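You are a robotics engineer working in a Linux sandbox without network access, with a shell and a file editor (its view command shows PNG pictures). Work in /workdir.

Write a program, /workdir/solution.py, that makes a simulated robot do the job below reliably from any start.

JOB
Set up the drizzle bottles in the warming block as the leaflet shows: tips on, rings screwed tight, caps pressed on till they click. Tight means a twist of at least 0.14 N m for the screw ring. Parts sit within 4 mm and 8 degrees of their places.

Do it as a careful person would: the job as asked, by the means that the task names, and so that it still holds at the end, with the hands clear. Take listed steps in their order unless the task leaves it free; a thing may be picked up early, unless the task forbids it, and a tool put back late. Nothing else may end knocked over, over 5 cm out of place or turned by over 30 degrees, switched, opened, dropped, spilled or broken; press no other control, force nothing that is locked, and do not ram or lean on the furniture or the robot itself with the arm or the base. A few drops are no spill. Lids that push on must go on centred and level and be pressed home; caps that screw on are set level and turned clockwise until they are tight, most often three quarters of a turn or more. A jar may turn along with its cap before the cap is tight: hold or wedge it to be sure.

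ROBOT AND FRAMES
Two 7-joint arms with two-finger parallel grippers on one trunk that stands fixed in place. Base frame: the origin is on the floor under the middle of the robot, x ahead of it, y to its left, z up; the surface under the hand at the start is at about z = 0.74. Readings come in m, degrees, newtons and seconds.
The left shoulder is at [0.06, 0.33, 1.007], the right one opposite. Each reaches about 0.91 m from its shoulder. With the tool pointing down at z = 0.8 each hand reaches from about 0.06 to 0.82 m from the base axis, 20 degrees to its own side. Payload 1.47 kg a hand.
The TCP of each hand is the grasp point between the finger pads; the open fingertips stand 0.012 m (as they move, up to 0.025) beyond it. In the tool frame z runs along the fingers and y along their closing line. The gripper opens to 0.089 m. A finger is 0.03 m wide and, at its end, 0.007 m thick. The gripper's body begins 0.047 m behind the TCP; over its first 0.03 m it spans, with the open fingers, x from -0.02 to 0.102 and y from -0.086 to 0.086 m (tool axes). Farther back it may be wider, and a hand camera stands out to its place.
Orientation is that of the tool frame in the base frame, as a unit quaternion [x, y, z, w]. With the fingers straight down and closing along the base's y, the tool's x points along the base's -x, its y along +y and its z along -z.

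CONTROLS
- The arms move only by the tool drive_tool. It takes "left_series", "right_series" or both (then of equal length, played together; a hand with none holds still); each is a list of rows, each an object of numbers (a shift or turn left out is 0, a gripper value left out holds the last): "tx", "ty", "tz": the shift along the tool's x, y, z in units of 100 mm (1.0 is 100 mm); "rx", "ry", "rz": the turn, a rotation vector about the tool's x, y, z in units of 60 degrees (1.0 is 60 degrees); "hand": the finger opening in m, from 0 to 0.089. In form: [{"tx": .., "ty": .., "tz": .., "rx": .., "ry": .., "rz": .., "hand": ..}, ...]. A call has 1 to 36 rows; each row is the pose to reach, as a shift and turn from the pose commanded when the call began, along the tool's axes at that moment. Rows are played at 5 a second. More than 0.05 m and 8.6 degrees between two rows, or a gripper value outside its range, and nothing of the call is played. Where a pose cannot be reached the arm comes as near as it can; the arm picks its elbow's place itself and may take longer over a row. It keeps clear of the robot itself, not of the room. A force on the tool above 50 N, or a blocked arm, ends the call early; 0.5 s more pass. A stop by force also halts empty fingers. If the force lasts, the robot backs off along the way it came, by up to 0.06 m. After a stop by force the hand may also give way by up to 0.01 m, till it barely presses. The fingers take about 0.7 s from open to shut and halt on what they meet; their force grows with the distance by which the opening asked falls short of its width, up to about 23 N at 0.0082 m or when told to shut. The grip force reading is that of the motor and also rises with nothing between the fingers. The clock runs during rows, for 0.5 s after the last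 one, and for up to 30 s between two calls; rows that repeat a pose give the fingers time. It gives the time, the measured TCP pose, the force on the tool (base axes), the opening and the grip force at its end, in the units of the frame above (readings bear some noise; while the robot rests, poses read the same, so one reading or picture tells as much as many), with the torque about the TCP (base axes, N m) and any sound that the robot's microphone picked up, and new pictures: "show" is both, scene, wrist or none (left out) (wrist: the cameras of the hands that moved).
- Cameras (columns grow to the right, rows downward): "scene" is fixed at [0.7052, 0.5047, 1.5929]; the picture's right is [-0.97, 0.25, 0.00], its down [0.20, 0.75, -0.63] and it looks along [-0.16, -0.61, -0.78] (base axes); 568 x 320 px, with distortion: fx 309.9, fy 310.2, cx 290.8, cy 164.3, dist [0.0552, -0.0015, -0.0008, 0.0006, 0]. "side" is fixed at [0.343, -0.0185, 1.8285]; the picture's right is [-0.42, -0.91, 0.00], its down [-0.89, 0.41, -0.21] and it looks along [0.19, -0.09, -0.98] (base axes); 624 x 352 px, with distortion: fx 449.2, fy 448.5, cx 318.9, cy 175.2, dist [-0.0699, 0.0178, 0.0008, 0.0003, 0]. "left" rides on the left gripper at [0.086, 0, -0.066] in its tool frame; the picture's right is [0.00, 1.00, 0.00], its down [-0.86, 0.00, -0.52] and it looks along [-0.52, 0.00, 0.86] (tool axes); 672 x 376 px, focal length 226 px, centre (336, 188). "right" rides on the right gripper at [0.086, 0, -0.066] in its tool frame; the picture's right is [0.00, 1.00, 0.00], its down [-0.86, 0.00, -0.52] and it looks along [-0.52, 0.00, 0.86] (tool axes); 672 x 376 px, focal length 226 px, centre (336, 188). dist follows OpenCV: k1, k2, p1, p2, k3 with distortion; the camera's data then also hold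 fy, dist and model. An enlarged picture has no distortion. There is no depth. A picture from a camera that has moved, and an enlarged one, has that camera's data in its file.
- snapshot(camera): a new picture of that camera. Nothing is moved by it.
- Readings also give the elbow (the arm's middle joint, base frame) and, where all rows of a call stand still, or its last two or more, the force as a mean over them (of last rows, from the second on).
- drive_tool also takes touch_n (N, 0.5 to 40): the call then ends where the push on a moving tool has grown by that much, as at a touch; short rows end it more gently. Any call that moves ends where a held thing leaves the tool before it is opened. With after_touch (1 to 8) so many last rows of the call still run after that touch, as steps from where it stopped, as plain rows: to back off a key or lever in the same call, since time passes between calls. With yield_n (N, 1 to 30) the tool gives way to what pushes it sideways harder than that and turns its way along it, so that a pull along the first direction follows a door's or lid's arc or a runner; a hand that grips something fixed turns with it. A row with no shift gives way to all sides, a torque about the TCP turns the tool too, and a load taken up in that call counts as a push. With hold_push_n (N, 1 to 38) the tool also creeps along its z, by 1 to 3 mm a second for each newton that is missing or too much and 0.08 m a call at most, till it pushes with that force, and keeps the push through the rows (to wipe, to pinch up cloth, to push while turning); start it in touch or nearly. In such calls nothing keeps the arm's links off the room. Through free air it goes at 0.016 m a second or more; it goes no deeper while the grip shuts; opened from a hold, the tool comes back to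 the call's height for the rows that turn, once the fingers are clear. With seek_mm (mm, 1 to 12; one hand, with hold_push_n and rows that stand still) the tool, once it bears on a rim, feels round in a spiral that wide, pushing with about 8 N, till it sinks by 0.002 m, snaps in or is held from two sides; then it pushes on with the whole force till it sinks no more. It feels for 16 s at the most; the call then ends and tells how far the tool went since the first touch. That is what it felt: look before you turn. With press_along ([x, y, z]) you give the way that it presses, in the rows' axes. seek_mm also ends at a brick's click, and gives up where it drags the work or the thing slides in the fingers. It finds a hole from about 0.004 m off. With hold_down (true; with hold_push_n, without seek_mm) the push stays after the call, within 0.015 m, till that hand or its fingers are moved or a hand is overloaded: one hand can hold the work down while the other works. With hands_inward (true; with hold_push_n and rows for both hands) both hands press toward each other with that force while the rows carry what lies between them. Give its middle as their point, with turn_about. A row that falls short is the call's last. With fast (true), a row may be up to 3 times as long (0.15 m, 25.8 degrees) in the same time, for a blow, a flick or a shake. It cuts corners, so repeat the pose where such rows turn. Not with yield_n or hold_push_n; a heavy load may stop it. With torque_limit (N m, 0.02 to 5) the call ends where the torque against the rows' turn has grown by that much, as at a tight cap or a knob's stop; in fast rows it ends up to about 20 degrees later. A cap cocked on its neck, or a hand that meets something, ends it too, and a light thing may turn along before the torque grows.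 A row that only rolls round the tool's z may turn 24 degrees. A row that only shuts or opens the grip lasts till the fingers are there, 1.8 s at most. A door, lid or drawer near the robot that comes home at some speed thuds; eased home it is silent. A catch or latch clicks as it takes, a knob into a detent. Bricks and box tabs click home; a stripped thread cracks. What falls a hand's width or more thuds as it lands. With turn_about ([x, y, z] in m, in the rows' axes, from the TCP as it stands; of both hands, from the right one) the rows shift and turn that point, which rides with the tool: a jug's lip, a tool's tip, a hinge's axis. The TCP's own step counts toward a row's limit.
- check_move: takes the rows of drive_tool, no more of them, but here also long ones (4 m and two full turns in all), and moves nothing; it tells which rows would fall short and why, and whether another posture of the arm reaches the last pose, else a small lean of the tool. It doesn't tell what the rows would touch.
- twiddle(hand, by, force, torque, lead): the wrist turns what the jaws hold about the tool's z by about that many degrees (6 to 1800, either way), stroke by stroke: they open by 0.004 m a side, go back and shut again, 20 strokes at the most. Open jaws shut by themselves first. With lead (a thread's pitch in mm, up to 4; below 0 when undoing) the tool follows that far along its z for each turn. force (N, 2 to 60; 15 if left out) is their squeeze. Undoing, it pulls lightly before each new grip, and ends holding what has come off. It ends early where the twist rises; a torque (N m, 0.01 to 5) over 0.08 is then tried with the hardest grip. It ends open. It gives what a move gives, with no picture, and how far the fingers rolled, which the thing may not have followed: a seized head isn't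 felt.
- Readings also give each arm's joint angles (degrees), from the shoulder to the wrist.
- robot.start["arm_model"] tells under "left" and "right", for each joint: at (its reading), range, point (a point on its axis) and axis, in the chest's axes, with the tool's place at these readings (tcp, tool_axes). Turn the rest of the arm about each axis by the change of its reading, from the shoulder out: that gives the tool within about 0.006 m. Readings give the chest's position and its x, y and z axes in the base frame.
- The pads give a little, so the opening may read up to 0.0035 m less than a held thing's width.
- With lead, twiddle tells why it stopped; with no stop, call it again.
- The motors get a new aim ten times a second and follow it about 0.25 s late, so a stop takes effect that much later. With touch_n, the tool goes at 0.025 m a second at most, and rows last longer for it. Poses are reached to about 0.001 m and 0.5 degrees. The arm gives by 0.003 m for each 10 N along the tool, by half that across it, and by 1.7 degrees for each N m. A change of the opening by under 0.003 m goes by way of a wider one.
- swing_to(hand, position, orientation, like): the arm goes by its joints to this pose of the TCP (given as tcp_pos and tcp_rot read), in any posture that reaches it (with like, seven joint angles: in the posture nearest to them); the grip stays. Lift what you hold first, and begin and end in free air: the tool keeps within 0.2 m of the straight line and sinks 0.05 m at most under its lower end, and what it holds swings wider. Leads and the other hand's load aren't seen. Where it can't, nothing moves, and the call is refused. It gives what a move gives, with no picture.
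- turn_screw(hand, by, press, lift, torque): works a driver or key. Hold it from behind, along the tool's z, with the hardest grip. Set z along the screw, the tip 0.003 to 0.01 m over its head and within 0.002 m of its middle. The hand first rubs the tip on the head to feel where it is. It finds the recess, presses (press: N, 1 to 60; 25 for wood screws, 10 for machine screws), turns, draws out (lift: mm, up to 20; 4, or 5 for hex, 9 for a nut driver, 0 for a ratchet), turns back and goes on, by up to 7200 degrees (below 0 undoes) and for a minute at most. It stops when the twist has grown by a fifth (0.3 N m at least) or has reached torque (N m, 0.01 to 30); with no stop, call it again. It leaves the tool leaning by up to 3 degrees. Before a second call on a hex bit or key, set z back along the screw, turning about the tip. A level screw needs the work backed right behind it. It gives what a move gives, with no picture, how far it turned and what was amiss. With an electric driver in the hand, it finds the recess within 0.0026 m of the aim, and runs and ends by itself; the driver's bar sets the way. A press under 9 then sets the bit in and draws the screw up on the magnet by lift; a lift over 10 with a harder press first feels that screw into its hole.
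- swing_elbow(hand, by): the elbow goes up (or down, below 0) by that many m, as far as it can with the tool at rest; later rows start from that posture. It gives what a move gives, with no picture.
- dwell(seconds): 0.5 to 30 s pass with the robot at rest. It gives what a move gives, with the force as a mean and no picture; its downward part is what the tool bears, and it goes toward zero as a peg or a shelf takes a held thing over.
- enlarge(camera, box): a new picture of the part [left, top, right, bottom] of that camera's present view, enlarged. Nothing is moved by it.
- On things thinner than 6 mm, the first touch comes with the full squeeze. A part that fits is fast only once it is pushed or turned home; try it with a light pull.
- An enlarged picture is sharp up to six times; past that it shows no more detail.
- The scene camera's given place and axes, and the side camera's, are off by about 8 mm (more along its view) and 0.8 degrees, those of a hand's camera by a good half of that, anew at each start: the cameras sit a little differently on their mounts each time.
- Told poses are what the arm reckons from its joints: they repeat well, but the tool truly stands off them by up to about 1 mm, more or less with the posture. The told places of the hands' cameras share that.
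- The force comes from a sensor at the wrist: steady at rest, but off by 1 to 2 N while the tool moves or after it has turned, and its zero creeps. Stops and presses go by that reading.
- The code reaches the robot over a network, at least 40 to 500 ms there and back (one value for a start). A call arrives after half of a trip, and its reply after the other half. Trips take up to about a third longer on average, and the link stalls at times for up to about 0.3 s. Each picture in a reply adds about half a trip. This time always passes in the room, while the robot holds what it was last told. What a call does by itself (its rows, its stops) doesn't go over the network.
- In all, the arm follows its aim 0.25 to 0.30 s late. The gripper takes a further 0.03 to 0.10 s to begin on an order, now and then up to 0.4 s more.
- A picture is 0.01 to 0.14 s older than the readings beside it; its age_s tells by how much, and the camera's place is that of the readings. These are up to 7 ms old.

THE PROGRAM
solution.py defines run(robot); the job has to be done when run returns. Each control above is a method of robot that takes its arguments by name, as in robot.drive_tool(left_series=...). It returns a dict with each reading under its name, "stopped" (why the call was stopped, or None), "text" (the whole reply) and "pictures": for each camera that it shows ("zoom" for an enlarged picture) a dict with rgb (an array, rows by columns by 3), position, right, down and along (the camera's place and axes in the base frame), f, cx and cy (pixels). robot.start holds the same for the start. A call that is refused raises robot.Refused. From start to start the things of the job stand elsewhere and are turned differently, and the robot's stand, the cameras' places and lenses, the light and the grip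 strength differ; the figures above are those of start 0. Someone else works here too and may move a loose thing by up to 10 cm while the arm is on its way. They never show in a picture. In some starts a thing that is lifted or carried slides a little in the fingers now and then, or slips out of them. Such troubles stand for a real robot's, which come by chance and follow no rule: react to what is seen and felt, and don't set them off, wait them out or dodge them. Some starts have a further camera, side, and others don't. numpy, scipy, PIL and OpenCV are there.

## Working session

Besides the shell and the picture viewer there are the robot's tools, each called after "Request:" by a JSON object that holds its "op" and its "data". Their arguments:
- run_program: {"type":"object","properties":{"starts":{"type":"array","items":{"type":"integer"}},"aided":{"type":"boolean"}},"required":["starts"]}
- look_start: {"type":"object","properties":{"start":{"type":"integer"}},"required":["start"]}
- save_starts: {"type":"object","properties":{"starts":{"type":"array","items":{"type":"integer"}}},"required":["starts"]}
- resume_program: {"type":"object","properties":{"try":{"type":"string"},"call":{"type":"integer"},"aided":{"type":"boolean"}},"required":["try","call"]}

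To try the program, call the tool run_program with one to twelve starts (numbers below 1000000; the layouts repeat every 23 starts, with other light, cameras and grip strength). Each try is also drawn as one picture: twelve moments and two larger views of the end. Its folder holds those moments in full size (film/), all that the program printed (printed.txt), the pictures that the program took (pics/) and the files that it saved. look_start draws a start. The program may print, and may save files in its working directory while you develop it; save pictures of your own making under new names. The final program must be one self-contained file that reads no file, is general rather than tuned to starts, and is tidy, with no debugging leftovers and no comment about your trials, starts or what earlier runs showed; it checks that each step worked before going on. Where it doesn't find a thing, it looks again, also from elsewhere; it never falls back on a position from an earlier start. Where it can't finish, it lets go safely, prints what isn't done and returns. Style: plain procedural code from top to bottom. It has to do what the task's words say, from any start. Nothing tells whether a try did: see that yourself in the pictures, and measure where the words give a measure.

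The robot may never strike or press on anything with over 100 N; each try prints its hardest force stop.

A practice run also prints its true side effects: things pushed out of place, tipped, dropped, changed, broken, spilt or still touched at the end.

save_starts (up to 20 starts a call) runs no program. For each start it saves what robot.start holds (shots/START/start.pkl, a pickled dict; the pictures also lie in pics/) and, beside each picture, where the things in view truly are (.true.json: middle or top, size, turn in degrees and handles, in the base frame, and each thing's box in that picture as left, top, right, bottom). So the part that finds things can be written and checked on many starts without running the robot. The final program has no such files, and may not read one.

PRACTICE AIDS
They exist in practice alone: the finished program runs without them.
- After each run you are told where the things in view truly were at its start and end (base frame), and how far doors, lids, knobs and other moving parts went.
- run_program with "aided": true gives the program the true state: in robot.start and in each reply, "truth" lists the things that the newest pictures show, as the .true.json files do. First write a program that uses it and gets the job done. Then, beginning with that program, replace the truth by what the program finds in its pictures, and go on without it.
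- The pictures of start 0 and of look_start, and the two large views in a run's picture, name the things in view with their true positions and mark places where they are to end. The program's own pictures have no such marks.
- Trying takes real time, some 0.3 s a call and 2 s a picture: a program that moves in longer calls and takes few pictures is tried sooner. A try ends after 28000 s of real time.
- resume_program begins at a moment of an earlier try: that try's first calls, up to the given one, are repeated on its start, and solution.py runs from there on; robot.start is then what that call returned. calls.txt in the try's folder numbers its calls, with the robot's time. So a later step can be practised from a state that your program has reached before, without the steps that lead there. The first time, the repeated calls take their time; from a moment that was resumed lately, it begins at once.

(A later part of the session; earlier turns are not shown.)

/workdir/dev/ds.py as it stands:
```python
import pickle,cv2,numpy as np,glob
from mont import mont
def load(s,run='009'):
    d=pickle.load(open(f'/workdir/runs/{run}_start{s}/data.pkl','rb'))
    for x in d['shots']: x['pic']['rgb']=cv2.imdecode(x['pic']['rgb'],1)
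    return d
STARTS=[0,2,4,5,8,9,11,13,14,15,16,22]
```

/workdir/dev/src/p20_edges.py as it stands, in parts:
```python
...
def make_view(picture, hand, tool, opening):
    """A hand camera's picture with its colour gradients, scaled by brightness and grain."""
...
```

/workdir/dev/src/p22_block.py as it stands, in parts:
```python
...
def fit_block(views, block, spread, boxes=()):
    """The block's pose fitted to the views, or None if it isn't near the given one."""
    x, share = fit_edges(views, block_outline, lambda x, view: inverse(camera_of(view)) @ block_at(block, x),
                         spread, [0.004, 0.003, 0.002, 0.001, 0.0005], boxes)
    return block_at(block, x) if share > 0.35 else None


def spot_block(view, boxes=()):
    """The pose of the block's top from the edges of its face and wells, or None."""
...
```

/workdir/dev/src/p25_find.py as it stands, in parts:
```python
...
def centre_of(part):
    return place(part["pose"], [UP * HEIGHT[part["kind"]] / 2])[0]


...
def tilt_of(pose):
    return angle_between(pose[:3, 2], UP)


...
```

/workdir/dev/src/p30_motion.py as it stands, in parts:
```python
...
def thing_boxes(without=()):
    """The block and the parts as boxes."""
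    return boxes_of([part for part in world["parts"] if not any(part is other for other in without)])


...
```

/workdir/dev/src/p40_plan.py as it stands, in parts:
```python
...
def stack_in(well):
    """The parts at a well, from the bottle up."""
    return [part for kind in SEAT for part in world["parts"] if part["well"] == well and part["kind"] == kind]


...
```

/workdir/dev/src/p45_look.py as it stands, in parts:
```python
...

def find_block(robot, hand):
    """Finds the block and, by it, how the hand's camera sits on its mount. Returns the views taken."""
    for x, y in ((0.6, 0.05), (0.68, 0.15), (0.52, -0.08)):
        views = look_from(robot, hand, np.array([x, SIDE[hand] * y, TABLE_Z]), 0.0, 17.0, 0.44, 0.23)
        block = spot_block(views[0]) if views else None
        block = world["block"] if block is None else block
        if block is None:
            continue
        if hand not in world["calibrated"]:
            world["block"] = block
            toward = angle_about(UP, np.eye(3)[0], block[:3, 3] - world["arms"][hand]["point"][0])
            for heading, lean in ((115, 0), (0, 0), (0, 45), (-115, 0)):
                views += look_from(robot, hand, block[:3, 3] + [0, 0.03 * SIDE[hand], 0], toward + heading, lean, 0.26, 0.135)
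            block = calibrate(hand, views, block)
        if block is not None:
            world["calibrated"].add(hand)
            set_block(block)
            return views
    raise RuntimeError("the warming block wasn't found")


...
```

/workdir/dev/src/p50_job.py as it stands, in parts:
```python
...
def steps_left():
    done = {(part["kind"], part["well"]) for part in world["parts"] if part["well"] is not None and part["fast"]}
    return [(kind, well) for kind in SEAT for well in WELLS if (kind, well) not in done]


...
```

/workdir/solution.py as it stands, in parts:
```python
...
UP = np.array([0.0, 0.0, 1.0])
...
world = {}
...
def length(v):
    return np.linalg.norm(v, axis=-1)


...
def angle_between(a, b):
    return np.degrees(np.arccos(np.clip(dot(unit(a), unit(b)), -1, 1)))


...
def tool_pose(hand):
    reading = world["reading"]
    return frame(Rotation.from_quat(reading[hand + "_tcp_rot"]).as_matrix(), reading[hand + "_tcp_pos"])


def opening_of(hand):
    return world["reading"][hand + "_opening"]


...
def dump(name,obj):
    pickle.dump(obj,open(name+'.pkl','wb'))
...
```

```bash
cd /workdir/dev; python - <<'EOF'
def sub(f,a,b):
    s=open(f).read(); assert s.count(a)==1,(f,a,s.count(a)); open(f,'w').write(s.replace(a,b))
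sub('src/p45_look.py','''        block = spot_block(views[0]) if views else None
        block = world["block"] if block is None else block
        if block is None:
            continue
''','''        if world["block"] is not None and (not views or block_is_there(views[0])):
            block = world["block"]
        else:
            block = spot_block(views[0]) if views else None
        if block is None:
            continue
''')
sub('src/p45_look.py','''def find_block(robot, hand):''','''def block_is_there(view):
    return fit_block([view], world["block"], [0.005, 0.005, 0.001, 1.0], thing_boxes()[1:]) is not None


def find_block(robot, hand):''')
EOF
cat > dbg.py <<'EOF'


# ======== development hooks
import pickle, time, sys, traceback
np.set_printoptions(precision=1,suppress=True,linewidth=170)
_LOG=open('log.txt','w'); SHOTS=[]; LAST={'truth':[],'fit':None}
KINDS={'drizzle bottle':'bottle','piping tip':'tip','screw ring':'ring','tip cap':'cap'}
def log(*a):
    print(f"{world.get('reading',{}).get('clock',0):6.1f}",*a,file=_LOG,flush=True)
def pack(p):
    q=dict(p); q['rgb']=cv2.imencode('.png',p['rgb'])[1]; return q
def mm(v): return np.round(np.asarray(v)*1e3,1)
def err(part):
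    T=[t for t in LAST['truth'] if KINDS.get(t['name'])==part['kind']]
    if not T: return ''
    c=centre_of(part); t=min(T,key=lambda t:length(np.array(t['centre'])-c))
    return f"err{mm(c-np.array(t['centre']))} tilt {tilt_of(part['pose']):.0f}/{t['tilt']}"
def snap_world():
    import copy
    return copy.deepcopy({k:v for k,v in world.items() if k not in('reading','dice')}|{'reading':{k:v for k,v in world['reading'].items() if k!='pictures'}})
def hook(name,before=None,after=None):
    f=globals()[name]
    def g(*a,**k):
        s=before(*a,**k) if before else None
        r=f(*a,**k)
        if after: after(r,s,*a,**k)
        return r
    globals()[name]=g
class Spy:
    def __init__(s,r): s.r=r; s.Refused=r.Refused; s.start=r.start
    def __getattr__(s,n):
        f=getattr(s.r,n)
        def g(**k):
            try: r=f(**k)
            except s.Refused as e: log('   REFUSED',n,str(e)[:300]); raise
            if r.get('truth'): LAST['truth']=r['truth']
            if n=='enlarge':
                h=k['camera']; st=[x.name for x in traceback.extract_stack()]
                tag=[x for x in st if x in('survey','look_closely','find_seat','find_grip','inspect')][-1]
                SHOTS.append(dict(tag=tag,hand=h,pic=pack(r['pictures']['zoom']),tool=tool_pose(h),opening=opening_of(h),truth=r.get('truth'),world=snap_world(),clock=world['reading']['clock']))
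            elif n=='twiddle': log('   twiddle',r.get('fingers rolled'),r.get('strokes'),r['stopped'],r.get('heard'),r[k['hand']+'_tcp_pos'],r[k['hand']+'_ft_force'],r[k['hand']+'_joint angles'][6])
            else:
                if r['stopped'] and 'as much as was asked' not in r['stopped']: log('   STOPPED',n,r['stopped'][:250])
                if r.get('heard'): log('   heard',r['heard'])
                if 'short' in r['text'] or 'near as' in r['text']: log('   TEXT',[l for l in r['text'].splitlines() if 'short' in l or 'near as' in l])
            return r
        return g
def plan_txt(p):
    t=p['tool']; return f"{p['hand']} w{p['well']} c{p['cost']:.1f} pick{angle_between(p['pick'][:3,2],-UP):.0f} b{np.degrees(np.arctan2(t[0,2],-t[2,2])):.0f}"
def after_survey(r,s,robot):
    log('survey',world['labels'],'block',mm(world['block'][:3,3]),f"cpu{time.process_time()-s:.0f}")
    LAST['truth']=[t for x in SHOTS if x['tag']=='survey' and x['truth'] for t in x['truth']][-200:]
    for p in world['parts']:
        if p['well'] is None: log('   ',p['kind'],p['colour'],f"{p['share']:.2f}",mm(centre_of(p)).round(),f"t{tilt_of(p['pose']):.0f}",err(p))
hook('survey',lambda robot:time.process_time(),after_survey)
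hook('take_up',lambda robot,part,plan:log('TAKE',part['kind'],part['colour'],mm(centre_of(part)).round(),f"t{tilt_of(part['pose']):.0f}",plan_txt(plan)),
     lambda r,s,robot,part,plan:log('   held',[(h,opening_of(h)) for h in world['held']]))
hook('poise',None,lambda r,s,*a:log('   plan',plan_txt(r)))
hook('polish',None,lambda r,s,*a:LAST.update(fit=r))
hook('fit_near',None,lambda r,s,*a:LAST.update(fit=r))
hook('look_closely',lambda robot,hand,part:centre_of(part),lambda r,s,robot,hand,part:log(f"   close #{len(SHOTS)-2} {LAST['fit']['share']:.2f} moved{mm(centre_of(part)-s)}",part['colour'],err(part)))
hook('seat',lambda robot,hand,o:log('SEAT',world['held'][hand]['kind'],hand,o['well'],f"c{o['cost']:.1f}"))
hook('lay_down',lambda robot,hand:log('LAY',world['held'][hand]['kind'],world['held'][hand]['lay_at']))
hook('tighten',lambda robot,ring:log('TIGHTEN',ring['well']))
hook('review',lambda robot,w:log('REVIEW',w))
def seat_at(well): return (stack_in(well)[-1]['pose'] if stack_in(well) else world['block'])[:3,3].copy()
hook('find_seat',lambda robot,hand,well:seat_at(well),lambda r,s,robot,hand,well:log(f"   seat #{len(SHOTS)-2}",r,f"moved{mm(seat_at(well)-s)}",*([f"{LAST['fit']['share']:.2f}",err(stack_in(well)[-1])] if stack_in(well) else [mm(world['block'][:3,3])])))
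def held_now(hand): p=world['held'][hand]; return dict(p,pose=tool_pose(hand)@p['grip'])
hook('find_grip',lambda robot,hand:held_now(hand),lambda r,s,robot,hand:log(f"   grip #{len(SHOTS)-1} {LAST['fit']['share']:.2f} moved{mm(centre_of(held_now(hand))-centre_of(s))} turned{angle_between(s['pose'][:3,2],held_now(hand)['pose'][:3,2]):.1f}",'prior',err(s),'fit',err(held_now(hand))))
hook('inspect',lambda robot,hand,part:centre_of(part),lambda r,s,robot,hand,part:log(f"   inspect #{len(SHOTS)-2} {LAST['fit']['share']:.2f}",None if r is None else mm(r),f"moved{mm(centre_of(part)-s)[:2]}",err(LAST['fit'])))
hook('feel_toward',None,lambda r,s,robot,hand,*a:(r[0]['stopped'] or r[1]>0.002) and log(f"   feel short {mm(r[1])} F{r[0][hand+'_ft_force']} open {opening_of(hand)}",'touch' if r[0]['stopped'] else ''))
hook('take_stock',lambda robot:log('SETBACK',sys.exc_info()[1]))
_run=run
def run(robot):
    try: _run(Spy(robot))
    except Exception: log(traceback.format_exc()); print(traceback.format_exc())
    log('END',steps_left(),f"cpu{time.process_time():.0f}")
    pickle.dump(SHOTS,open('shots.pkl','wb'))
EOF
cat > build.sh <<'EOF'
#!/bin/sh
cd /workdir/dev; cat src/p*.py $1 > ../solution.py; python -m pyflakes ../solution.py 2>/dev/null; python -c "import ast;ast.parse(open('/workdir/solution.py').read())"; wc -l ../solution.py
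EOF
chmod +x build.sh; ./build.sh dbg.py
```

```text
1711 ../solution.py
```

Request:
{"op": "run_program", "data": {"starts": [0,5], "aided": true}}

```text
start 0: the program ran to its end; ended at 792 s after 422 calls; force stops 0; side effects: db ring is still touched; picture: runs/010_start0/film.png
truly, at the start (base frame, m): drizzle bottle middle [0.714, -0.063, 0.812], turned -139.0 degrees; piping tip middle [0.621, -0.296, 0.772], turned -59.0 degrees; drizzle bottle middle [0.657, 0.222, 0.812], turned -175.0 degrees; piping tip middle [0.657, -0.057, 0.772], turned -174.0 degrees; drizzle bottle middle [0.433, 0.214, 0.8], turned -107.0 degrees; piping tip middle [0.643, -0.015, 0.772], turned 80.0 degrees; screw ring middle [0.465, -0.386, 0.756], turned 96.0 degrees; tip cap middle [0.652, -0.171, 0.761], turned 104.0 degrees; screw ring middle [0.441, -0.208, 0.75], turned -7.0 degrees; tip cap middle [0.442, -0.334, 0.749], turned -121.0 degrees; screw ring middle [0.522, -0.405, 0.756], turned -11.0 degrees; tip cap middle [0.496, -0.282, 0.761], turned 47.0 degrees; warming block middle [0.565, -0.02, 0.78], turned -90.0 degrees; drizzle set parts board middle [0.625, -0.02, 0.746], turned -90.0 degrees
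truly, at the end (base frame, m): drizzle bottle middle [0.564, 0.057, 0.826], turned -90.0 degrees; piping tip middle [0.564, 0.057, 0.899], turned -30.0 degrees; drizzle bottle middle [0.565, -0.02, 0.826], turned -180.0 degrees; piping tip middle [0.565, -0.096, 0.899], turned -73.0 degrees; drizzle bottle middle [0.565, -0.096, 0.826], turned -90.0 degrees; piping tip middle [0.566, -0.02, 0.899], turned 6.0 degrees; screw ring middle [0.464, -0.387, 0.807], turned 96.0 degrees; tip cap middle [0.652, -0.171, 0.761], turned 104.0 degrees; screw ring middle [0.441, -0.208, 0.75], turned -7.0 degrees; tip cap middle [0.442, -0.334, 0.749], turned -121.0 degrees; screw ring middle [0.565, -0.096, 0.874], turned 124.0 degrees; tip cap middle [0.496, -0.282, 0.761], turned 47.0 degrees; warming block middle [0.565, -0.02, 0.78], turned -90.0 degrees; drizzle set parts board middle [0.625, -0.02, 0.746], turned -90.0 degrees
Setback: a bottle didn't go home
Setback: no bottle is at hand
Setback: a bottle isn't where it was seen
Setback: it found no way there; nothing moved
Setback: it found no way there; nothing moved
Setback: it found no way there; nothing moved
Setback: it found no way there; nothing moved
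Setback: it found no way there; nothing moved
Setback: it found no way there; nothing moved
Setback: it found no way there; nothing moved
Setback: it found no way there; nothing moved
Setback: it found no way there; nothing moved
Setback: it found no way there; nothing moved
Setback: it found no way there; nothing moved
Setback: it found no way there; nothing moved
Setback: it found no way there; nothing moved
Setback: it found no way there; nothing moved
Setback: it found no way there; nothing moved
Setback: it found no way there; nothing moved
Setback: it found no way there; nothing moved
Setback: it found no way there; nothing moved
Setback: it found no way there; nothing moved
Setback: it found no way there; nothing moved
Setback: it found no way there; nothing moved
Setback: it found no way there; nothing moved
Setback: it found no way there; nothing moved
it found no way there; nothing moved
it found no way there; nothing moved
it found no way there; nothing moved
Not done (wells count from the right): ring at well 2, ring at well 3, cap at well 1, cap at well 2, cap at well 3

start 5: the program ran to its end; ended at 1405 s after 559 calls; force stops 0; side effects: none; picture: runs/010_start5/film.png
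truly, at the start (base frame, m): drizzle bottle middle [0.708, 0.072, 0.812], turned 169.0 degrees; piping tip middle [0.727, -0.086, 0.772], turned -143.0 degrees; drizzle bottle middle [0.723, 0.308, 0.812], turned -19.0 degrees; piping tip middle [0.492, -0.18, 0.76], turned -179.0 degrees; drizzle bottle middle [0.532, 0.088, 0.812], turned 151.0 degrees; piping tip middle [0.587, -0.201, 0.772], turned -45.0 degrees; screw ring middle [0.79, 0.062, 0.762], turned -17.0 degrees; tip cap middle [0.761, -0.226, 0.761], turned -25.0 degrees; screw ring middle [0.668, -0.256, 0.762], turned 77.0 degrees; tip cap middle [0.492, -0.221, 0.749], turned 23.0 degrees; screw ring middle [0.489, -0.269, 0.75], turned 6.0 degrees; tip cap middle [0.536, -0.078, 0.761], turned -29.0 degrees; warming block middle [0.615, 0.03, 0.78], turned -90.0 degrees
truly, at the end (base frame, m): drizzle bottle middle [0.615, 0.106, 0.826], turned 91.0 degrees; piping tip middle [0.615, 0.03, 0.899], turned -100.0 degrees; drizzle bottle middle [0.614, 0.03, 0.826], turned 180.0 degrees; piping tip middle [0.615, 0.107, 0.899], turned -43.0 degrees; drizzle bottle middle [0.614, -0.045, 0.826], turned -90.0 degrees; piping tip middle [0.614, -0.045, 0.899], turned -30.0 degrees; screw ring middle [0.615, 0.106, 0.874], turned 134.0 degrees; tip cap middle [0.614, -0.045, 0.92], turned 36.0 degrees; screw ring middle [0.614, -0.045, 0.874], turned 165.0 degrees; tip cap middle [0.615, 0.03, 0.92], turned 86.0 degrees; screw ring middle [0.614, 0.03, 0.874], turned -142.0 degrees; tip cap middle [0.615, 0.107, 0.92], turned -105.0 degrees
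Setback: a bottle didn't go home
Setback: no bottle is at hand
All three bottles are set up.
```

```bash
cd /workdir/runs; cut -c1-200 010_start0/log.txt | awk '!/no way there/ || n++<3'
```

```text
  75.4 survey ['pink', 'white', 'dark'] block [564.8 -19.4 809.2] cpu34
  75.4     bottle pink 0.43 [433. 214. 801.] t0 err[-0.4 -0.4  0.6] tilt 0/0
  75.4     bottle white 0.42 [658. 222. 812.] t0 err[ 1.3 -0.3  0.1] tilt 0/0
  75.4     bottle white 0.32 [ 453. -378.  802.] t0 err[-260.8 -314.8   -9.9] tilt 0/0
  75.4     ring white 0.73 [ 523. -403.  757.] t23 err[0.6 1.7 1.1] tilt 23/24
  75.4     ring white 0.62 [ 441. -207.  751.] t0 err[0.1 1.4 1. ] tilt 0/0
  75.4     cap red 0.74 [ 496. -281.  762.] t0 err[0.  1.3 1.2] tilt 0/0
  75.4     cap red 0.72 [ 442. -333.  750.] t0 err[0.3 1.1 0.8] tilt 0/0
  75.4     cap red 0.69 [ 652. -170.  764.] t0 err[-0.5  1.3  2.9] tilt 0/0
  75.4     tip steel 0.62 [657. -56. 773.] t0 err[-0.1  0.8  0.8] tilt 0/0
  75.4     tip steel 0.58 [ 621. -295.  772.] t0 err[0.3 1.2 0.2] tilt 0/0
  75.4     tip steel 0.54 [643. -14. 773.] t0 err[-0.1  0.5  0.9] tilt 0/0
  75.4 TAKE bottle pink [433. 214. 801.] t0 right w0 c0.3 pick0 b0
 113.5    close #18 0.52 moved[-0.5  0.2  0.4] pink err[-0.9 -0.2  1. ] tilt 0/0
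 115.7    plan right w0 c-1.2 pick0 b0
 124.6    held [('right', 0.044)]
 124.6 SEAT bottle right 0 c0.1
 130.0    seat #20 True moved[-0.2 -0.2  0.1] [564.6 -19.6 809.3]
 130.0    grip #22 0.52 moved[-0.1  0.8 -0.2] turned0.2 prior err[-0.5 -1.1  1.4] tilt 0/0 fit err[-0.5 -0.3  1.2] tilt 0/0
 136.8    feel short 40.5 F[0.0, -0.1, -1.8] open 0.044 touch
 138.3 SETBACK a bottle didn't go home
 139.9 SEAT bottle right 0 c0.1
 143.1    seat #23 True moved[-0.  -0.   0.1] [564.6 -19.6 809.4]
 143.1    grip #25 0.52 moved[-0.2 -0.3 -0.3] turned0.2 prior err[-0.7  0.2  0.4] tilt 0/0 fit err[-0.9 -0.1  0.1] tilt 0/0
 153.5    feel short 5.1 F[-0.4, -0.2, -0.4] open 0.044 touch
 159.7    inspect #26 0.35 -0.3 moved[0.3 0.2] err[-1.5 -0.4  1.1] tilt 1/0
 159.7 TAKE bottle white [658. 222. 812.] t0 left w1 c0.2 pick0 b0
 175.2    close #28 0.46 moved[-2.   0.4  0.3] white err[-0.7  0.1  0.4] tilt 0/0
 177.3    plan left w1 c-1.3 pick0 b0
 186.0    held [('left', 0.044)]
 186.0 SEAT bottle left 1 c0.1
 194.2    seat #30 True moved[-0.1 -0.4 -1.2] [564.6 -20.  808.2]
 194.2    grip #32 0.55 moved[-0.6 -0.8 -1. ] turned0.8 prior err[-0.1 -0.5  0.5] tilt 0/0 fit err[-0.7 -1.4 -0.5] tilt 1/0
 204.6    feel short 5.4 F[-0.2, -1.5, 0.2] open 0.044 touch
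 210.7    inspect #33 0.27 -0.6 moved[-0.5  0.5] err[-0.8 -0.  -0.5] tilt 1/0
 210.7 SETBACK no bottle is at hand
 250.8 survey ['pink', 'white', 'dark'] block [564.6 -20.  808.2] cpu35
 250.8     bottle unknown 0.36 [ 540. -387.  813.] t0 err[ -25.9 -292.3  -13.3] tilt 0/0
 250.8     ring white 0.70 [ 466. -385.  756.] t23 err[0.7 1.2 0.5] tilt 23/25
 250.8     ring white 0.60 [ 441. -207.  751.] t0 err[-0.1  1.2  1. ] tilt 0/0
 250.8     cap red 0.73 [ 652. -170.  763.] t0 err[-0.5  0.7  1.9] tilt 0/0
 250.8     cap red 0.68 [ 442. -333.  750.] t0 err[0.2 1.4 1.1] tilt 0/0
 250.8     cap red 0.67 [ 496. -280.  762.] t0 err[0.1 1.6 1. ] tilt 0/0
 250.8     tip steel 0.63 [ 621. -294.  773.] t0 err[0.2 1.7 1. ] tilt 0/0
 250.8     tip steel 0.55 [643. -14. 773.] t0 err[-0.1  0.9  0.9] tilt 0/0
 250.8     tip steel 0.55 [657. -56. 773.] t0 err[-0.2  0.6  0.6] tilt 0/0
 250.8 TAKE bottle unknown [ 540. -387.  813.] t0 right w2 c0.2 pick0 b0
 290.8 SETBACK a bottle isn't where it was seen
 336.9 survey ['pink', 'white', 'dark'] block [564.6 -20.  808.2] cpu38
 336.9     bottle dark 0.61 [714. -62. 814.] t0 err[-0.2  0.8  1.5] tilt 0/0
 336.9     ring white 0.73 [ 523. -403.  757.] t24 err[0.6 1.7 0.7] tilt 24/24
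 336.9     ring white 0.71 [ 466. -385.  757.] t22 err[0.7 1.4 1.1] tilt 22/25
 336.9     ring white 0.64 [ 441. -207.  751.] t0 err[0.  1.1 1.3] tilt 0/0
 336.9     cap red 0.80 [ 442. -332.  750.] t0 err[0.4 1.7 1.4] tilt 0/0
 336.9     cap red 0.73 [ 496. -280.  762.] t0 err[-0.1  1.5  0.8] tilt 0/0
 336.9     cap red 0.65 [ 651. -170.  764.] t0 err[-0.8  1.1  2.9] tilt 0/0
 336.9     tip steel 0.53 [657. -57. 773.] t0 err[-0.3  0.   1.1] tilt 0/0
 336.9     tip steel 0.48 [643. -15. 773.] t0 err[-0.2  0.1  1.1] tilt 0/0
 336.9     tip steel 0.48 [ 621. -294.  773.] t0 err[0.2 1.8 0.8] tilt 0/0
 336.9 TAKE bottle dark [714. -62. 814.] t0 right w2 c0.7 pick10 b10
 376.1    close #57 0.61 moved[-0.4 -1.3 -0.8] dark err[-0.6 -0.6  0.8] tilt 0/0
 378.4    plan right w2 c-0.8 pick10 b10
 386.8    held [('right', 0.044)]
 386.8 SEAT bottle right 2 c0.1
 392.9    seat #59 True moved[ 1.  -0.1  0.6] [565.6 -20.1 808.7]
 392.9    grip #61 0.68 moved[ 1.  -1.1 -0.9] turned0.3 prior err[-0.4 -0.5  0.9] tilt 0/0 fit err[ 0.6 -1.6  0.1] tilt 0/0
 403.3    feel short 5.4 F[0.0, -0.9, -0.5] open 0.044 touch
 409.5    inspect #62 0.59 -0.5 moved[-0.4 -0.2] err[ 0.8 -1.4  0.3] tilt 0/0
 409.5 TAKE tip steel [657. -57. 773.] t0 right w0 c3.8 pick0 b0
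 419.7    close #64 0.62 moved[-0.7  0.7 -1. ] steel err[-1.   0.7  0. ] tilt 0/0
 422.1    plan right w0 c4.1 pick10 b10
 430.5    held [('right', 0.0209)]
 430.5 SEAT tip right 0 c0.0
 437.7    seat #66 True moved[-1.   0.1 -0.6] 0.59 err[-0.6 -0.8  0.2] tilt 0/0
 437.7    grip #68 0.68 moved[ 1.4 -0.3 -0.5] turned1.2 prior err[-1.8 -1.4  0.4] tilt 0/0 fit err[-0.3 -1.7 -0.1] tilt 1/0
 444.9    feel short 5.6 F[0.3, -0.3, 0.4] open 0.0205 touch
 451.0    inspect #69 0.55 0.3 moved[-0.2  0.7] err[ 0.5 -0.2  0.4] tilt 0/0
 451.0 TAKE tip steel [643. -15. 773.] t0 right w1 c4.3 pick10 b-10
 459.6    close #71 0.64 moved[-0.3  0.5 -0.7] steel err[-0.5  0.6  0.4] tilt 0/0
 462.0    plan right w1 c3.0 pick10 b-10
 470.5    held [('right', 0.0209)]
 470.5 SEAT tip right 1 c0.1
 477.4    seat #73 True moved[-0.   0.9  0.3] 0.53 err[0.1 1.3 1.1] tilt 0/0
 477.4    grip #75 0.75 moved[-0.6  1.2 -0.3] turned0.4 prior err[0.3 0.  0.3] tilt 0/0 fit err[-0.3  1.2  0. ] tilt 0/0
 484.7    feel short 5.3 F[-0.4, 0.0, 0.3] open 0.0209 touch
 490.8    inspect #76 0.65 0.3 moved[ 0.4 -0.3] err[-0.4  0.9  1.4] tilt 0/0
 490.8 TAKE tip steel [ 621. -294.  773.] t0 right w2 c0.3 pick0 b0
 504.1    close #78 0.67 moved[ 0.7 -1.3 -0.5] steel err[0.9 0.5 0.3] tilt 0/0
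 506.7    plan right w2 c-1.1 pick0 b0
 514.9    held [('right', 0.0211)]
 514.9 SEAT tip right 2 c0.1
 521.2    seat #80 True moved[ 0.2  1.3 -0.3] 0.57 err[1.3 0.  0.5] tilt 0/0
 521.2    grip #82 0.69 moved[2.  1.4 1.5] turned1.1 prior err[-0.8 -1.4 -1.3] tilt 0/1 fit err[ 1.3 -0.1  0.3] tilt 1/1
 528.4    feel short 6.4 F[-0.2, -0.3, 0.6] open 0.0211 touch
 534.7    inspect #83 0.49 0.1 moved[-1.   0.3] err[0.4 0.3 0.5] tilt 0/0
 534.7 TAKE ring white [ 523. -403.  757.] t24 right w0 c1.2 pick24 b0
 545.4    close #85 0.74 moved[-0.7 -1.5 -0.1] white err[-0.1  0.2  0.6] tilt 24/24
 548.6    plan right w0 c-0.2 pick24 b0
 558.3    held [('right', 0.0352)]
 558.3 SEAT ring right 0 c0.1
 566.9    seat #87 True moved[-0.7  1.   0.2] 0.51 err[-0.2  0.8  0.4] tilt 0/0
 566.9    grip #89 0.70 moved[-0.1 -0.3  0.9] turned0.4 prior err[-0.1  1.4  0.2] tilt 0/0 fit err[-0.2  1.   1.1] tilt 0/0
 576.3    feel short 6.8 F[-0.1, -0.6, 0.6] open 0.0352 touch
 582.4    inspect #90 0.50 0.5 moved[ 0.4 -0.2] err[-0.8  0.6  0.9] tilt 0/0
 582.4 TIGHTEN 0
 588.2    inspect #92 0.50 0.4 moved[-0.  -0.3] err[-0.8  0.3  0.8] tilt 0/0
 595.0    twiddle 800.0 6 None None [0.5646, -0.0954, 0.901] [0.0, -0.5, -0.6] 146.7
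 647.3    twiddle 800.0 6 None None [0.5655, -0.0971, 0.898] [0.1, -0.1, -0.1] 50.1
 707.9    twiddle 11.0 2 the twist at the wrist rose to the torque asked for None [0.5653, -0.097, 0.8979] [-0.1, 0.0, -0.3] 67.8
 726.0    inspect #94 0.43 1.3 moved[-0.7 -0.4] err[-0.5  0.8  1.7] tilt 1/0
 726.0 TAKE ring white [ 466. -385.  757.] t22 right w1 c2.3 pick22 b0
 736.7    close #96 0.77 moved[-0.4 -2.  -0.3] white err[ 0.3 -0.5  0.8] tilt 25/25
 740.6    plan right w1 c0.7 pick25 b0
 749.1    held [('right', 0.0348)]
 749.1 SEAT ring right 1 c0.1
 749.1    REFUSED swing_to it found no way there; nothing moved
 749.1 SETBACK it found no way there; nothing moved
 750.9 SEAT ring right 1 c0.1
 750.9    REFUSED swing_to it found no way there; nothing moved
 752.8 SEAT ring right 1 c0.1
 754.6 SEAT ring right 1 c0.1
 756.4 LAY ring None
 758.2 LAY ring None
 760.1 LAY ring None
 761.9 LAY ring None
 763.8 LAY ring None
 765.6 LAY ring None
 767.5 LAY ring None
 769.4 LAY ring None
 771.2 LAY ring None
 773.1 LAY ring None
 774.9 LAY ring None
 776.8 LAY ring None
 778.6 LAY ring None
 780.5 LAY ring None
 782.3 LAY ring None
 784.2 LAY ring None
 786.1 LAY ring None
 787.9 LAY ring None
 789.8 LAY ring None
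 791.6 LAY ring None
 791.6 END [('ring', 1), ('ring', 2), ('cap', 0), ('cap', 1), ('cap', 2)] cpu141
```

```bash
cd /workdir/runs; cut -c1-170 010_start5/log.txt
```

```text
  95.9 survey ['pink', 'white', 'dark'] block [614.3  32.  807.9] cpu34
  95.9     bottle white 0.48 [723. 309. 812.] t0 err[0.3 0.8 0.5] tilt 0/0
  95.9     ring white 0.62 [ 489. -267.  749.] t0 err[ 0.1  2.2 -1. ] tilt 0/0
  95.9     ring white 0.61 [ 668. -253.  763.] t0 err[-0.3  3.2  0.6] tilt 0/0
  95.9     ring white 0.45 [789.  63. 765.] t0 err[-0.6  1.   3.4] tilt 0/0
  95.9     cap red 0.79 [ 761. -224.  761.] t0 err[-0.1  2.5 -0.4] tilt 0/0
  95.9     cap red 0.59 [535. -76. 760.] t0 err[-0.9  2.3 -0.8] tilt 0/0
  95.9     cap red 0.45 [ 492. -219.  750.] t0 err[0.5 2.4 0.9] tilt 0/180
  95.9     tip steel 0.50 [726. -84. 772.] t0 err[-0.6  2.5 -0.2] tilt 0/0
  95.9     tip steel 0.41 [ 492. -178.  759.] t0 err[-0.5  2.3 -1.1] tilt 0/0
  95.9     tip steel 0.37 [ 587. -199.  772.] t0 err[-0.4  2.2 -0.5] tilt 0/0
  95.9 TAKE bottle white [723. 309. 812.] t0 left w1 c0.3 pick0 b0
 142.9    close #18 0.57 moved[ 0.6 -0.  -0.1] white err[0.9 0.8 0.4] tilt 0/0
 145.5    plan left w1 c-1.2 pick0 b0
 155.5    held [('left', 0.0439)]
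 155.5 SEAT bottle left 1 c0.1
 162.2    seat #20 True moved[ 1.4 -1.9  1. ] [615.7  30.2 808.9]
 162.2    grip #22 0.47 moved[-0.   1.4  0.4] turned0.2 prior err[ 0.2 -0.6  0.3] tilt 0/0 fit err[0.2 0.8 0.7] tilt 0/0
 171.8    feel short 29.8 F[0.2, 0.8, -2.1] open 0.0439 touch
 173.4 SETBACK a bottle didn't go home
 175.2 SEAT bottle left 1 c0.1
 183.1    seat #23 True moved[ 0.3 -0.8  0.3] [616.   29.4 809.2]
 183.1    grip #25 0.45 moved[ 0.5  0.2 -1.2] turned0.3 prior err[ 0.9 -1.4  1.6] tilt 0/0 fit err[ 1.4 -1.2  0.4] tilt 0/0
 195.3    feel short 4.2 F[-0.3, 0.2, 0.0] open 0.0439 touch
 202.6    inspect #26 0.40 -0.3 moved[0.6 0.8] err[ 0.6 -1.4  0.9] tilt 1/0
 202.6 SETBACK no bottle is at hand
 251.1 survey ['pink', 'white', 'dark'] block [616.   29.4 809.2] cpu33
 251.1     bottle dark 0.48 [710.  72. 813.] t0 err[1.5 0.2 0.8] tilt 0/0
 251.1     bottle pink 0.39 [533.  88. 812.] t0 err[0.8 0.  0.5] tilt 0/0
 251.1     ring white 0.64 [ 668. -254.  762.] t0 err[ 0.   2.2 -0.5] tilt 0/0
 251.1     ring white 0.59 [ 489. -267.  749.] t0 err[-0.1  2.1 -0.8] tilt 0/0
 251.1     ring white 0.35 [791.  62. 763.] t0 err[1.4 0.2 0.9] tilt 0/0
 251.1     cap red 0.80 [ 761. -224.  761.] t0 err[-0.3  2.3 -0.3] tilt 0/0
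 251.1     cap red 0.54 [536. -76. 762.] t0 err[0.1 2.1 1.1] tilt 0/0
 251.1     cap red 0.49 [ 492. -219.  750.] t0 err[0.4 1.7 0.5] tilt 0/180
 251.1     tip steel 0.44 [ 587. -199.  771.] t0 err[-0.   2.1 -1. ] tilt 0/0
 251.1     tip steel 0.42 [ 492. -178.  759.] t0 err[-0.1  2.2 -0.7] tilt 0/0
 251.1     tip steel 0.41 [726. -84. 772.] t0 err[-0.7  2.4  0.2] tilt 0/0
 251.1 TAKE bottle dark [710.  72. 813.] t0 left w2 c2.0 pick10 b10
 296.3    close #38 0.56 moved[-1.4 -0.4 -0.5] dark err[ 0.1 -0.1  0.4] tilt 0/0
 299.2    plan left w2 c0.5 pick10 b10
 308.9    held [('left', 0.0439)]
 308.9 SEAT bottle left 2 c1.5
 316.6    seat #40 True moved[0.2 0.8 0.1] [616.2  30.2 809.3]
 316.6    grip #42 0.64 moved[-0.2  0.6 -0.4] turned0.3 prior err[0.8 0.2 0.3] tilt 0/0 fit err[ 0.6  0.8 -0.2] tilt 0/0
 328.7    feel short 4.4 F[0.1, 0.9, 0.1] open 0.0439 touch
 337.3    inspect #43 0.60 -0.5 moved[-0. -1.] err[0.8 0.5 0.8] tilt 0/0
 337.3 TAKE bottle pink [533.  88. 812.] t0 right w0 c0.2 pick0 b0
 354.8    close #45 0.49 moved[-1.1  1.4 -1.4] pink err[-0.3  1.4 -0.9] tilt 0/0
 357.4    plan right w0 c-1.3 pick0 b0
 367.2    held [('right', 0.0439)]
 367.2 SEAT bottle right 0 c0.1
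 380.6    seat #47 True moved[-1.7  1.6 -1.2] [614.4  31.9 808.2]
 380.6    grip #49 0.51 moved[-0.3  2.3  0. ] turned0.5 prior err[ 0.1  0.5 -1.4] tilt 0/0 fit err[-0.2  2.7 -1.4] tilt 0/0
 392.7    feel short 5.1 F[0.1, -0.1, 0.1] open 0.0439 touch
 400.0    inspect #50 0.55 -1.1 moved[0.6 0.3] err[ 0.2  2.6 -0.9] tilt 1/0
 400.0 TAKE tip steel [ 587. -199.  771.] t0 right w0 c1.1 pick0 b0
 417.7    close #52 0.61 moved[-0.3 -0.6  0.1] steel err[-0.4  1.5 -0.9] tilt 0/0
 421.1    plan right w0 c-0.4 pick0 b0
 430.4    held [('right', 0.0209)]
 430.4 SEAT tip right 0 c0.1
 438.0    seat #54 True moved[ 0.2 -0.9 -0.7] 0.41 err[ 0.1  1.2 -0.6] tilt 0/0
 438.0    grip #56 0.70 moved[2.1 1.  0.8] turned0.7 prior err[-1.8 -0.6 -1.9] tilt 0/1 fit err[ 0.3  0.4 -1.2] tilt 1/1
 447.1    feel short 5.9 F[0.3, 0.3, 0.6] open 0.0209 touch
 454.7    inspect #57 0.61 -0.3 moved[-0.7  0.3] err[-0.9  1.5 -0.9] tilt 0/0
 454.7 TAKE tip steel [ 492. -178.  759.] t0 left w2 c0.7 pick0 b0
 475.1    close #59 0.53 moved[ 1.  -3.   1.2] steel err[ 0.9 -0.8  0.5] tilt 0/0
 478.3    plan left w2 c-1.1 pick0 b0
 487.5    held [('left', 0.0203)]
 487.5 SEAT tip left 2 c0.1
 500.3    seat #61 True moved[ 2.2 -1.6  0.7] 0.56 err[1.2 0.4 0.9] tilt 0/0
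 500.3    grip #63 0.78 moved[ 0.5  0.3 -0.3] turned0.5 prior err[1.1 0.5 0.6] tilt 0/0 fit err[1.6 0.7 0.3] tilt 0/0
 509.4    feel short 5.4 F[-0.3, 0.4, 0.6] open 0.0203 touch
 516.9    inspect #64 0.43 -0.1 moved[-0.2 -0.5] err[ 0.8 -0.1  0.7] tilt 0/0
 516.9 TAKE tip steel [726. -84. 772.] t0 right w1 c2.3 pick10 b10
 535.3    close #66 0.58 moved[ 0.2  0.2 -0.4] steel err[-0.5  2.5 -0.2] tilt 0/0
 538.4    plan right w1 c1.0 pick10 b10
 547.7    held [('right', 0.0209)]
 547.7 SEAT tip right 1 c0.1
 556.5    seat #68 True moved[-0.9 -0.4 -1.2] 0.47 err[-1.6  1.4 -1.1] tilt 0/0
 556.5    grip #70 0.58 moved[-1.5  0.4 -1.4] turned0.9 prior err[-0.1  1.1 -0.8] tilt 0/0 fit err[-1.6  1.4 -2.3] tilt 1/0
 565.5    feel short 5.4 F[-0.1, -0.3, 1.0] open 0.0209 touch
 572.9    inspect #71 0.59 0.4 moved[ 0.5 -0.1] err[-1.   1.5 -0.7] tilt 0/0
 572.9 TAKE ring white [ 668. -254.  762.] t0 right w0 c0.3 pick0 b0
 584.9    close #73 0.75 moved[-0.4 -0.2 -0.3] white err[-0.4  2.1 -0.8] tilt 0/0
 588.7    plan right w0 c-1.1 pick0 b0
 598.0    held [('right', 0.0347)]
 598.0 SEAT ring right 0 c0.1
 606.9    seat #75 True moved[0.1 0.5 0.1] 0.38 err[-0.9  2.  -0.5] tilt 0/0
 606.9    grip #77 0.60 moved[-0.9  1.7  0.9] turned0.7 prior err[ 0.6  0.4 -1.4] tilt 0/0 fit err[-0.3  2.2 -0.6] tilt 1/0
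 617.6    feel short 6.1 F[-0.1, -0.5, 0.2] open 0.0347 touch
 624.8    inspect #78 0.42 0.6 moved[ 0.6 -0.7] err[-0.2  2.3  0.1] tilt 0/0
 624.8 TIGHTEN 0
 633.3    inspect #80 0.45 -0.2 moved[0.2 0.1] err[ 0.   2.5 -0.7] tilt 0/0
 641.1    twiddle 800.0 6 None None [0.6147, -0.045, 0.8997] [1.1, 0.4, 0.1] 21.5
 701.7    twiddle 800.0 6 None None [0.6146, -0.0447, 0.8961] [1.0, 0.1, 0.3] 95.8
 754.1    twiddle 10.0 2 the twist at the wrist rose to the torque asked for None [0.6148, -0.0443, 0.8962] [0.3, -0.3, 0.2] 114.2
 773.5    inspect #82 0.38 0.4 moved[-0.9  1.2] err[ 0.1  1.7 -0.1] tilt 0/0
 773.5 TAKE ring white [ 489. -267.  749.] t0 right w1 c1.2 pick0 b0
 785.8    close #84 0.72 moved[ 0.3 -0.4  0.2] white err[ 0.2  1.7 -0.6] tilt 0/0
 789.5    plan right w1 c-0.3 pick0 b0
 799.8    held [('right', 0.0356)]
 799.8 SEAT ring right 1 c0.6
 810.2    seat #86 True moved[0.3 0.2 0.8] 0.48 err[-0.5  1.5 -0.3] tilt 1/0
 810.2    grip #88 0.73 moved[-0.3  0.2 -0.4] turned0.3 prior err[-0.2  1.7 -0. ] tilt 0/0 fit err[-0.6  1.9 -0.4] tilt 0/0
 821.0    feel short 5.7 F[-0.4, -0.2, 0.7] open 0.0356 touch
 828.3    inspect #89 0.49 0.1 moved[-0.3 -0.5] err[ 0.1  2.2 -0.2] tilt 0/0
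 828.3 TIGHTEN 1
 845.6    inspect #91 0.52 1.0 moved[ 1.1 -1.7] err[1.2 0.5 0.7] tilt 0/0
 853.4    twiddle 800.0 6 None None [0.6154, 0.0304, 0.8981] [0.4, -0.9, 0.1] -130.8
 905.3    twiddle 800.0 6 None None [0.6148, 0.0298, 0.8942] [0.6, 0.2, -0.2] -36.3
 965.6    twiddle 17.0 2 the twist at the wrist rose to the torque asked for None [0.6155, 0.0319, 0.8941] [0.2, -0.2, 0.2] -60.4
 985.5    inspect #93 0.37 1.4 moved[-1.4 -0.8] err[ 0.8 -0.3  1.1] tilt 0/0
 985.5 TAKE ring white [791.  62. 763.] t0 left w2 c5.4 pick30 b-30
 997.5    close #95 0.69 moved[ 0.1 -0.6 -0.3] white err[ 1.5 -0.4  0.7] tilt 0/0
1001.5    plan left w2 c3.9 pick30 b-30
1010.6    held [('left', 0.0347)]
1010.6 SEAT ring left 2 c0.1
1018.0    seat #97 True moved[ 0.2 -0.3  0. ] 0.55 err[ 0.9 -0.5  0.9] tilt 0/0
1018.0    grip #99 0.69 moved[ 0.3 -0.2  0.9] turned0.1 prior err[ 0.3 -0.9  0.1] tilt 0/0 fit err[ 0.6 -1.1  1. ] tilt 0/0
1028.7    feel short 6.3 F[0.0, 0.1, 0.8] open 0.0347 touch
1035.9    inspect #100 0.28 -0.1 moved[0.7 0.6] err[ 0.6 -0.8  0.7] tilt 1/0
1035.9 TIGHTEN 2
1045.8    inspect #102 0.41 0.0 moved[-0.5  0.6] err[ 0.1 -0.2  0.9] tilt 0/0
1053.6    twiddle 800.0 6 None None [0.6151, 0.1062, 0.9012] [0.0, -1.4, 0.0] -124.2
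1105.5    twiddle 800.0 6 None None [0.6148, 0.1068, 0.8977] [0.0, -0.5, -0.6] -29.7
1166.3    twiddle 10.0 2 the twist at the wrist rose to the torque asked for None [0.6151, 0.107, 0.8977] [-0.1, 0.0, -0.7] -49.3
1185.6    inspect #104 0.38 -0.0 moved[-0.5  0.7] err[0.6 0.5 0.8] tilt 1/0
1185.6 TAKE cap red [ 761. -224.  761.] t0 right w0 c2.0 pick10 b10
1201.6    close #106 0.79 moved[ 0.1  0.1 -0.2] red err[-0.2  2.4 -0.5] tilt 0/0
1204.4    plan right w0 c0.6 pick10 b10
1213.8    held [('right', 0.0137)]
1213.8 SEAT cap right 0 c0.0
1219.8    seat #108 True moved[-0.7  0.3 -0.2] 0.36 err[-0.7  1.9 -0.7] tilt 0/0
1219.8    grip #110 0.56 moved[-1.4  0.7  0.3] turned0.8 prior err[-0.4 -0.1 -2.2] tilt 0/1 fit err[-1.9  0.6 -1.9] tilt 1/1
1225.9    heard snap
1228.7    feel short 5.1 F[-0.7, 0.0, 0.2] open 0.0137 touch
1236.0    inspect #111 0.65 -0.1 moved[-0.  -0.1] err[-0.8  1.8 -0.8] tilt 0/0
1236.0 TAKE cap red [536. -76. 762.] t0 left w2 c1.6 pick10 b-10
1253.2    close #113 0.88 moved[ 0.8 -2.3 -0.3] red err[ 0.9 -0.2  0.9] tilt 0/0
1256.1    plan left w2 c0.1 pick10 b-10
1265.5    held [('left', 0.014)]
1265.5 SEAT cap left 2 c0.0
1279.8    seat #115 True moved[ 0.5 -1.2 -0.4] 0.41 err[ 1.1 -0.6  0.5] tilt 1/0
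1279.8    grip #117 0.68 moved[ 0.2 -1.2  0.1] turned0.5 prior err[0.4 0.3 0.4] tilt 0/0 fit err[ 0.6 -0.9  0.4] tilt 0/0
1285.9    heard snap
1288.6    feel short 5.5 F[-0.1, 0.2, 0.7] open 0.014 touch
1296.0    inspect #118 0.86 -0.2 moved[-0.3  0.2] err[ 0.8 -1.   0.3] tilt 0/0
1296.0 TAKE cap red [ 492. -219.  750.] t0 right w1 c1.2 pick0 b0
1313.2    close #120 0.78 moved[-0.1  0.7 -1. ] red err[ 0.3  2.3 -0.5] tilt 180/180
1318.5    plan right wNone c4.2 pick0 b180
1327.7    held [('right', 0.014)]
1327.7 LAY cap 125
1340.9    feel short 4.3 F[-0.3, -0.4, 0.6] open 0.014 touch
1344.1 TAKE cap red [460.  81. 749.] t90 left w1 c3.3 pick0 b-90
1362.2    close #122 0.70 moved[-2.2 -8.9 -1.2] red err[ 0.7 -0.2  0.8] tilt 90/90
1364.7    plan left w1 c2.2 pick0 b-90
1373.8    held [('left', 0.0137)]
1373.8 SEAT cap left 1 c0.6
1384.0    seat #124 True moved[ 0.  -0.2  1.5] 0.42 err[ 0.9 -0.4  1.2] tilt 0/0
1384.0    grip #126 0.54 moved[-0.1  0.2  0.3] turned0.4 prior err[-0.4 -0.6  0.6] tilt 0/1 fit err[-0.5 -0.4  0.9] tilt 0/1
1390.0    heard snap
1392.6    feel short 5.4 F[-0.5, 0.3, 0.8] open 0.0137 touch
1399.9    inspect #127 0.50 -0.1 moved[0.2 0. ] err[ 0.3 -0.2  1. ] tilt 0/0
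1404.9 END [] cpu114
```

```bash
cd /workdir/runs; ls -la --time-style=full-iso 010_start5 | cut -c30-; sed -n '392,400p' 010_start0/calls.txt | cut -c1-300; cd ../dev; cat > ds2.py <<'EOF'
from lib import *
def shots(run,s):
    S=pickle.load(open(f'/workdir/runs/{run}_start{s}/shots.pkl','rb'))
    for x in S: x['pic']['rgb']=cv2.imdecode(x['pic']['rgb'],1)
    return S
def enter(x):
    import copy
    world.clear(); world.update(copy.deepcopy(x['world'])); world['dice']=np.random.default_rng(0)
def view(x):
    v=make_view(x['pic'],x['hand'],x['tool'],x['opening']); v['rgb']=x['pic']['rgb']; return v
EOF
cat > t20.py <<'EOF'
from ds2 import *
S=shots('010',0); enter(S[-1]); r=world['reading']; print({k:v for k,v in r.items() if 'joint' in k or 'tcp' in k or 'elbow' in k})
EOF
python t20.py
```

```text
 4096 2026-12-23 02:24:10.399327629 +0000 .
 4096 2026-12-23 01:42:05.343235340 +0000 ..
12120 1970-01-01 00:00:00.000000000 +0000 calls.txt
 4096 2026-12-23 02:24:10.359327627 +0000 film
32314 1970-01-01 00:00:00.000000000 +0000 film.png
10953 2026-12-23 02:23:33.511326281 +0000 log.txt
12288 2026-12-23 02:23:30.620470985 +0000 pics
   93 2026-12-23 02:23:33.511326281 +0000 printed.txt
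98122 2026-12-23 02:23:33.551326282 +0000 shots.pkl
85280 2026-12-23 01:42:05.237061525 +0000 solution.py
392 784.2 s dwell
393 786.1 s dwell
394 787.9 s dwell
395 789.8 s dwell
396 791.6 s dwell
{'left_tcp_pos': [0.2804, 0.3798, 1.0998], 'left_tcp_rot': [1.0, 0.001, -0.001, 0.0], 'left_joint angles': [-7.8, -48.6, -2.6, 133.6, -2.1, 95.0, -9.6], 'left_elbow': [-0.1241, 0.307, 1.24], 'right_tcp_pos': [0.4178, -0.3626, 0.8556], 'right_tcp_rot': [0.972, 0.142, 0.187, -0.026], 'right_joint angles': [26.3, 0.3, -45.2, 137.4, -151.6, -27.2, 120.8], 'right_elbow': [0.1109, -0.3459, 1.2999], "right joints allow a turn about the tool's z of": [50.0, -290.0]}
```

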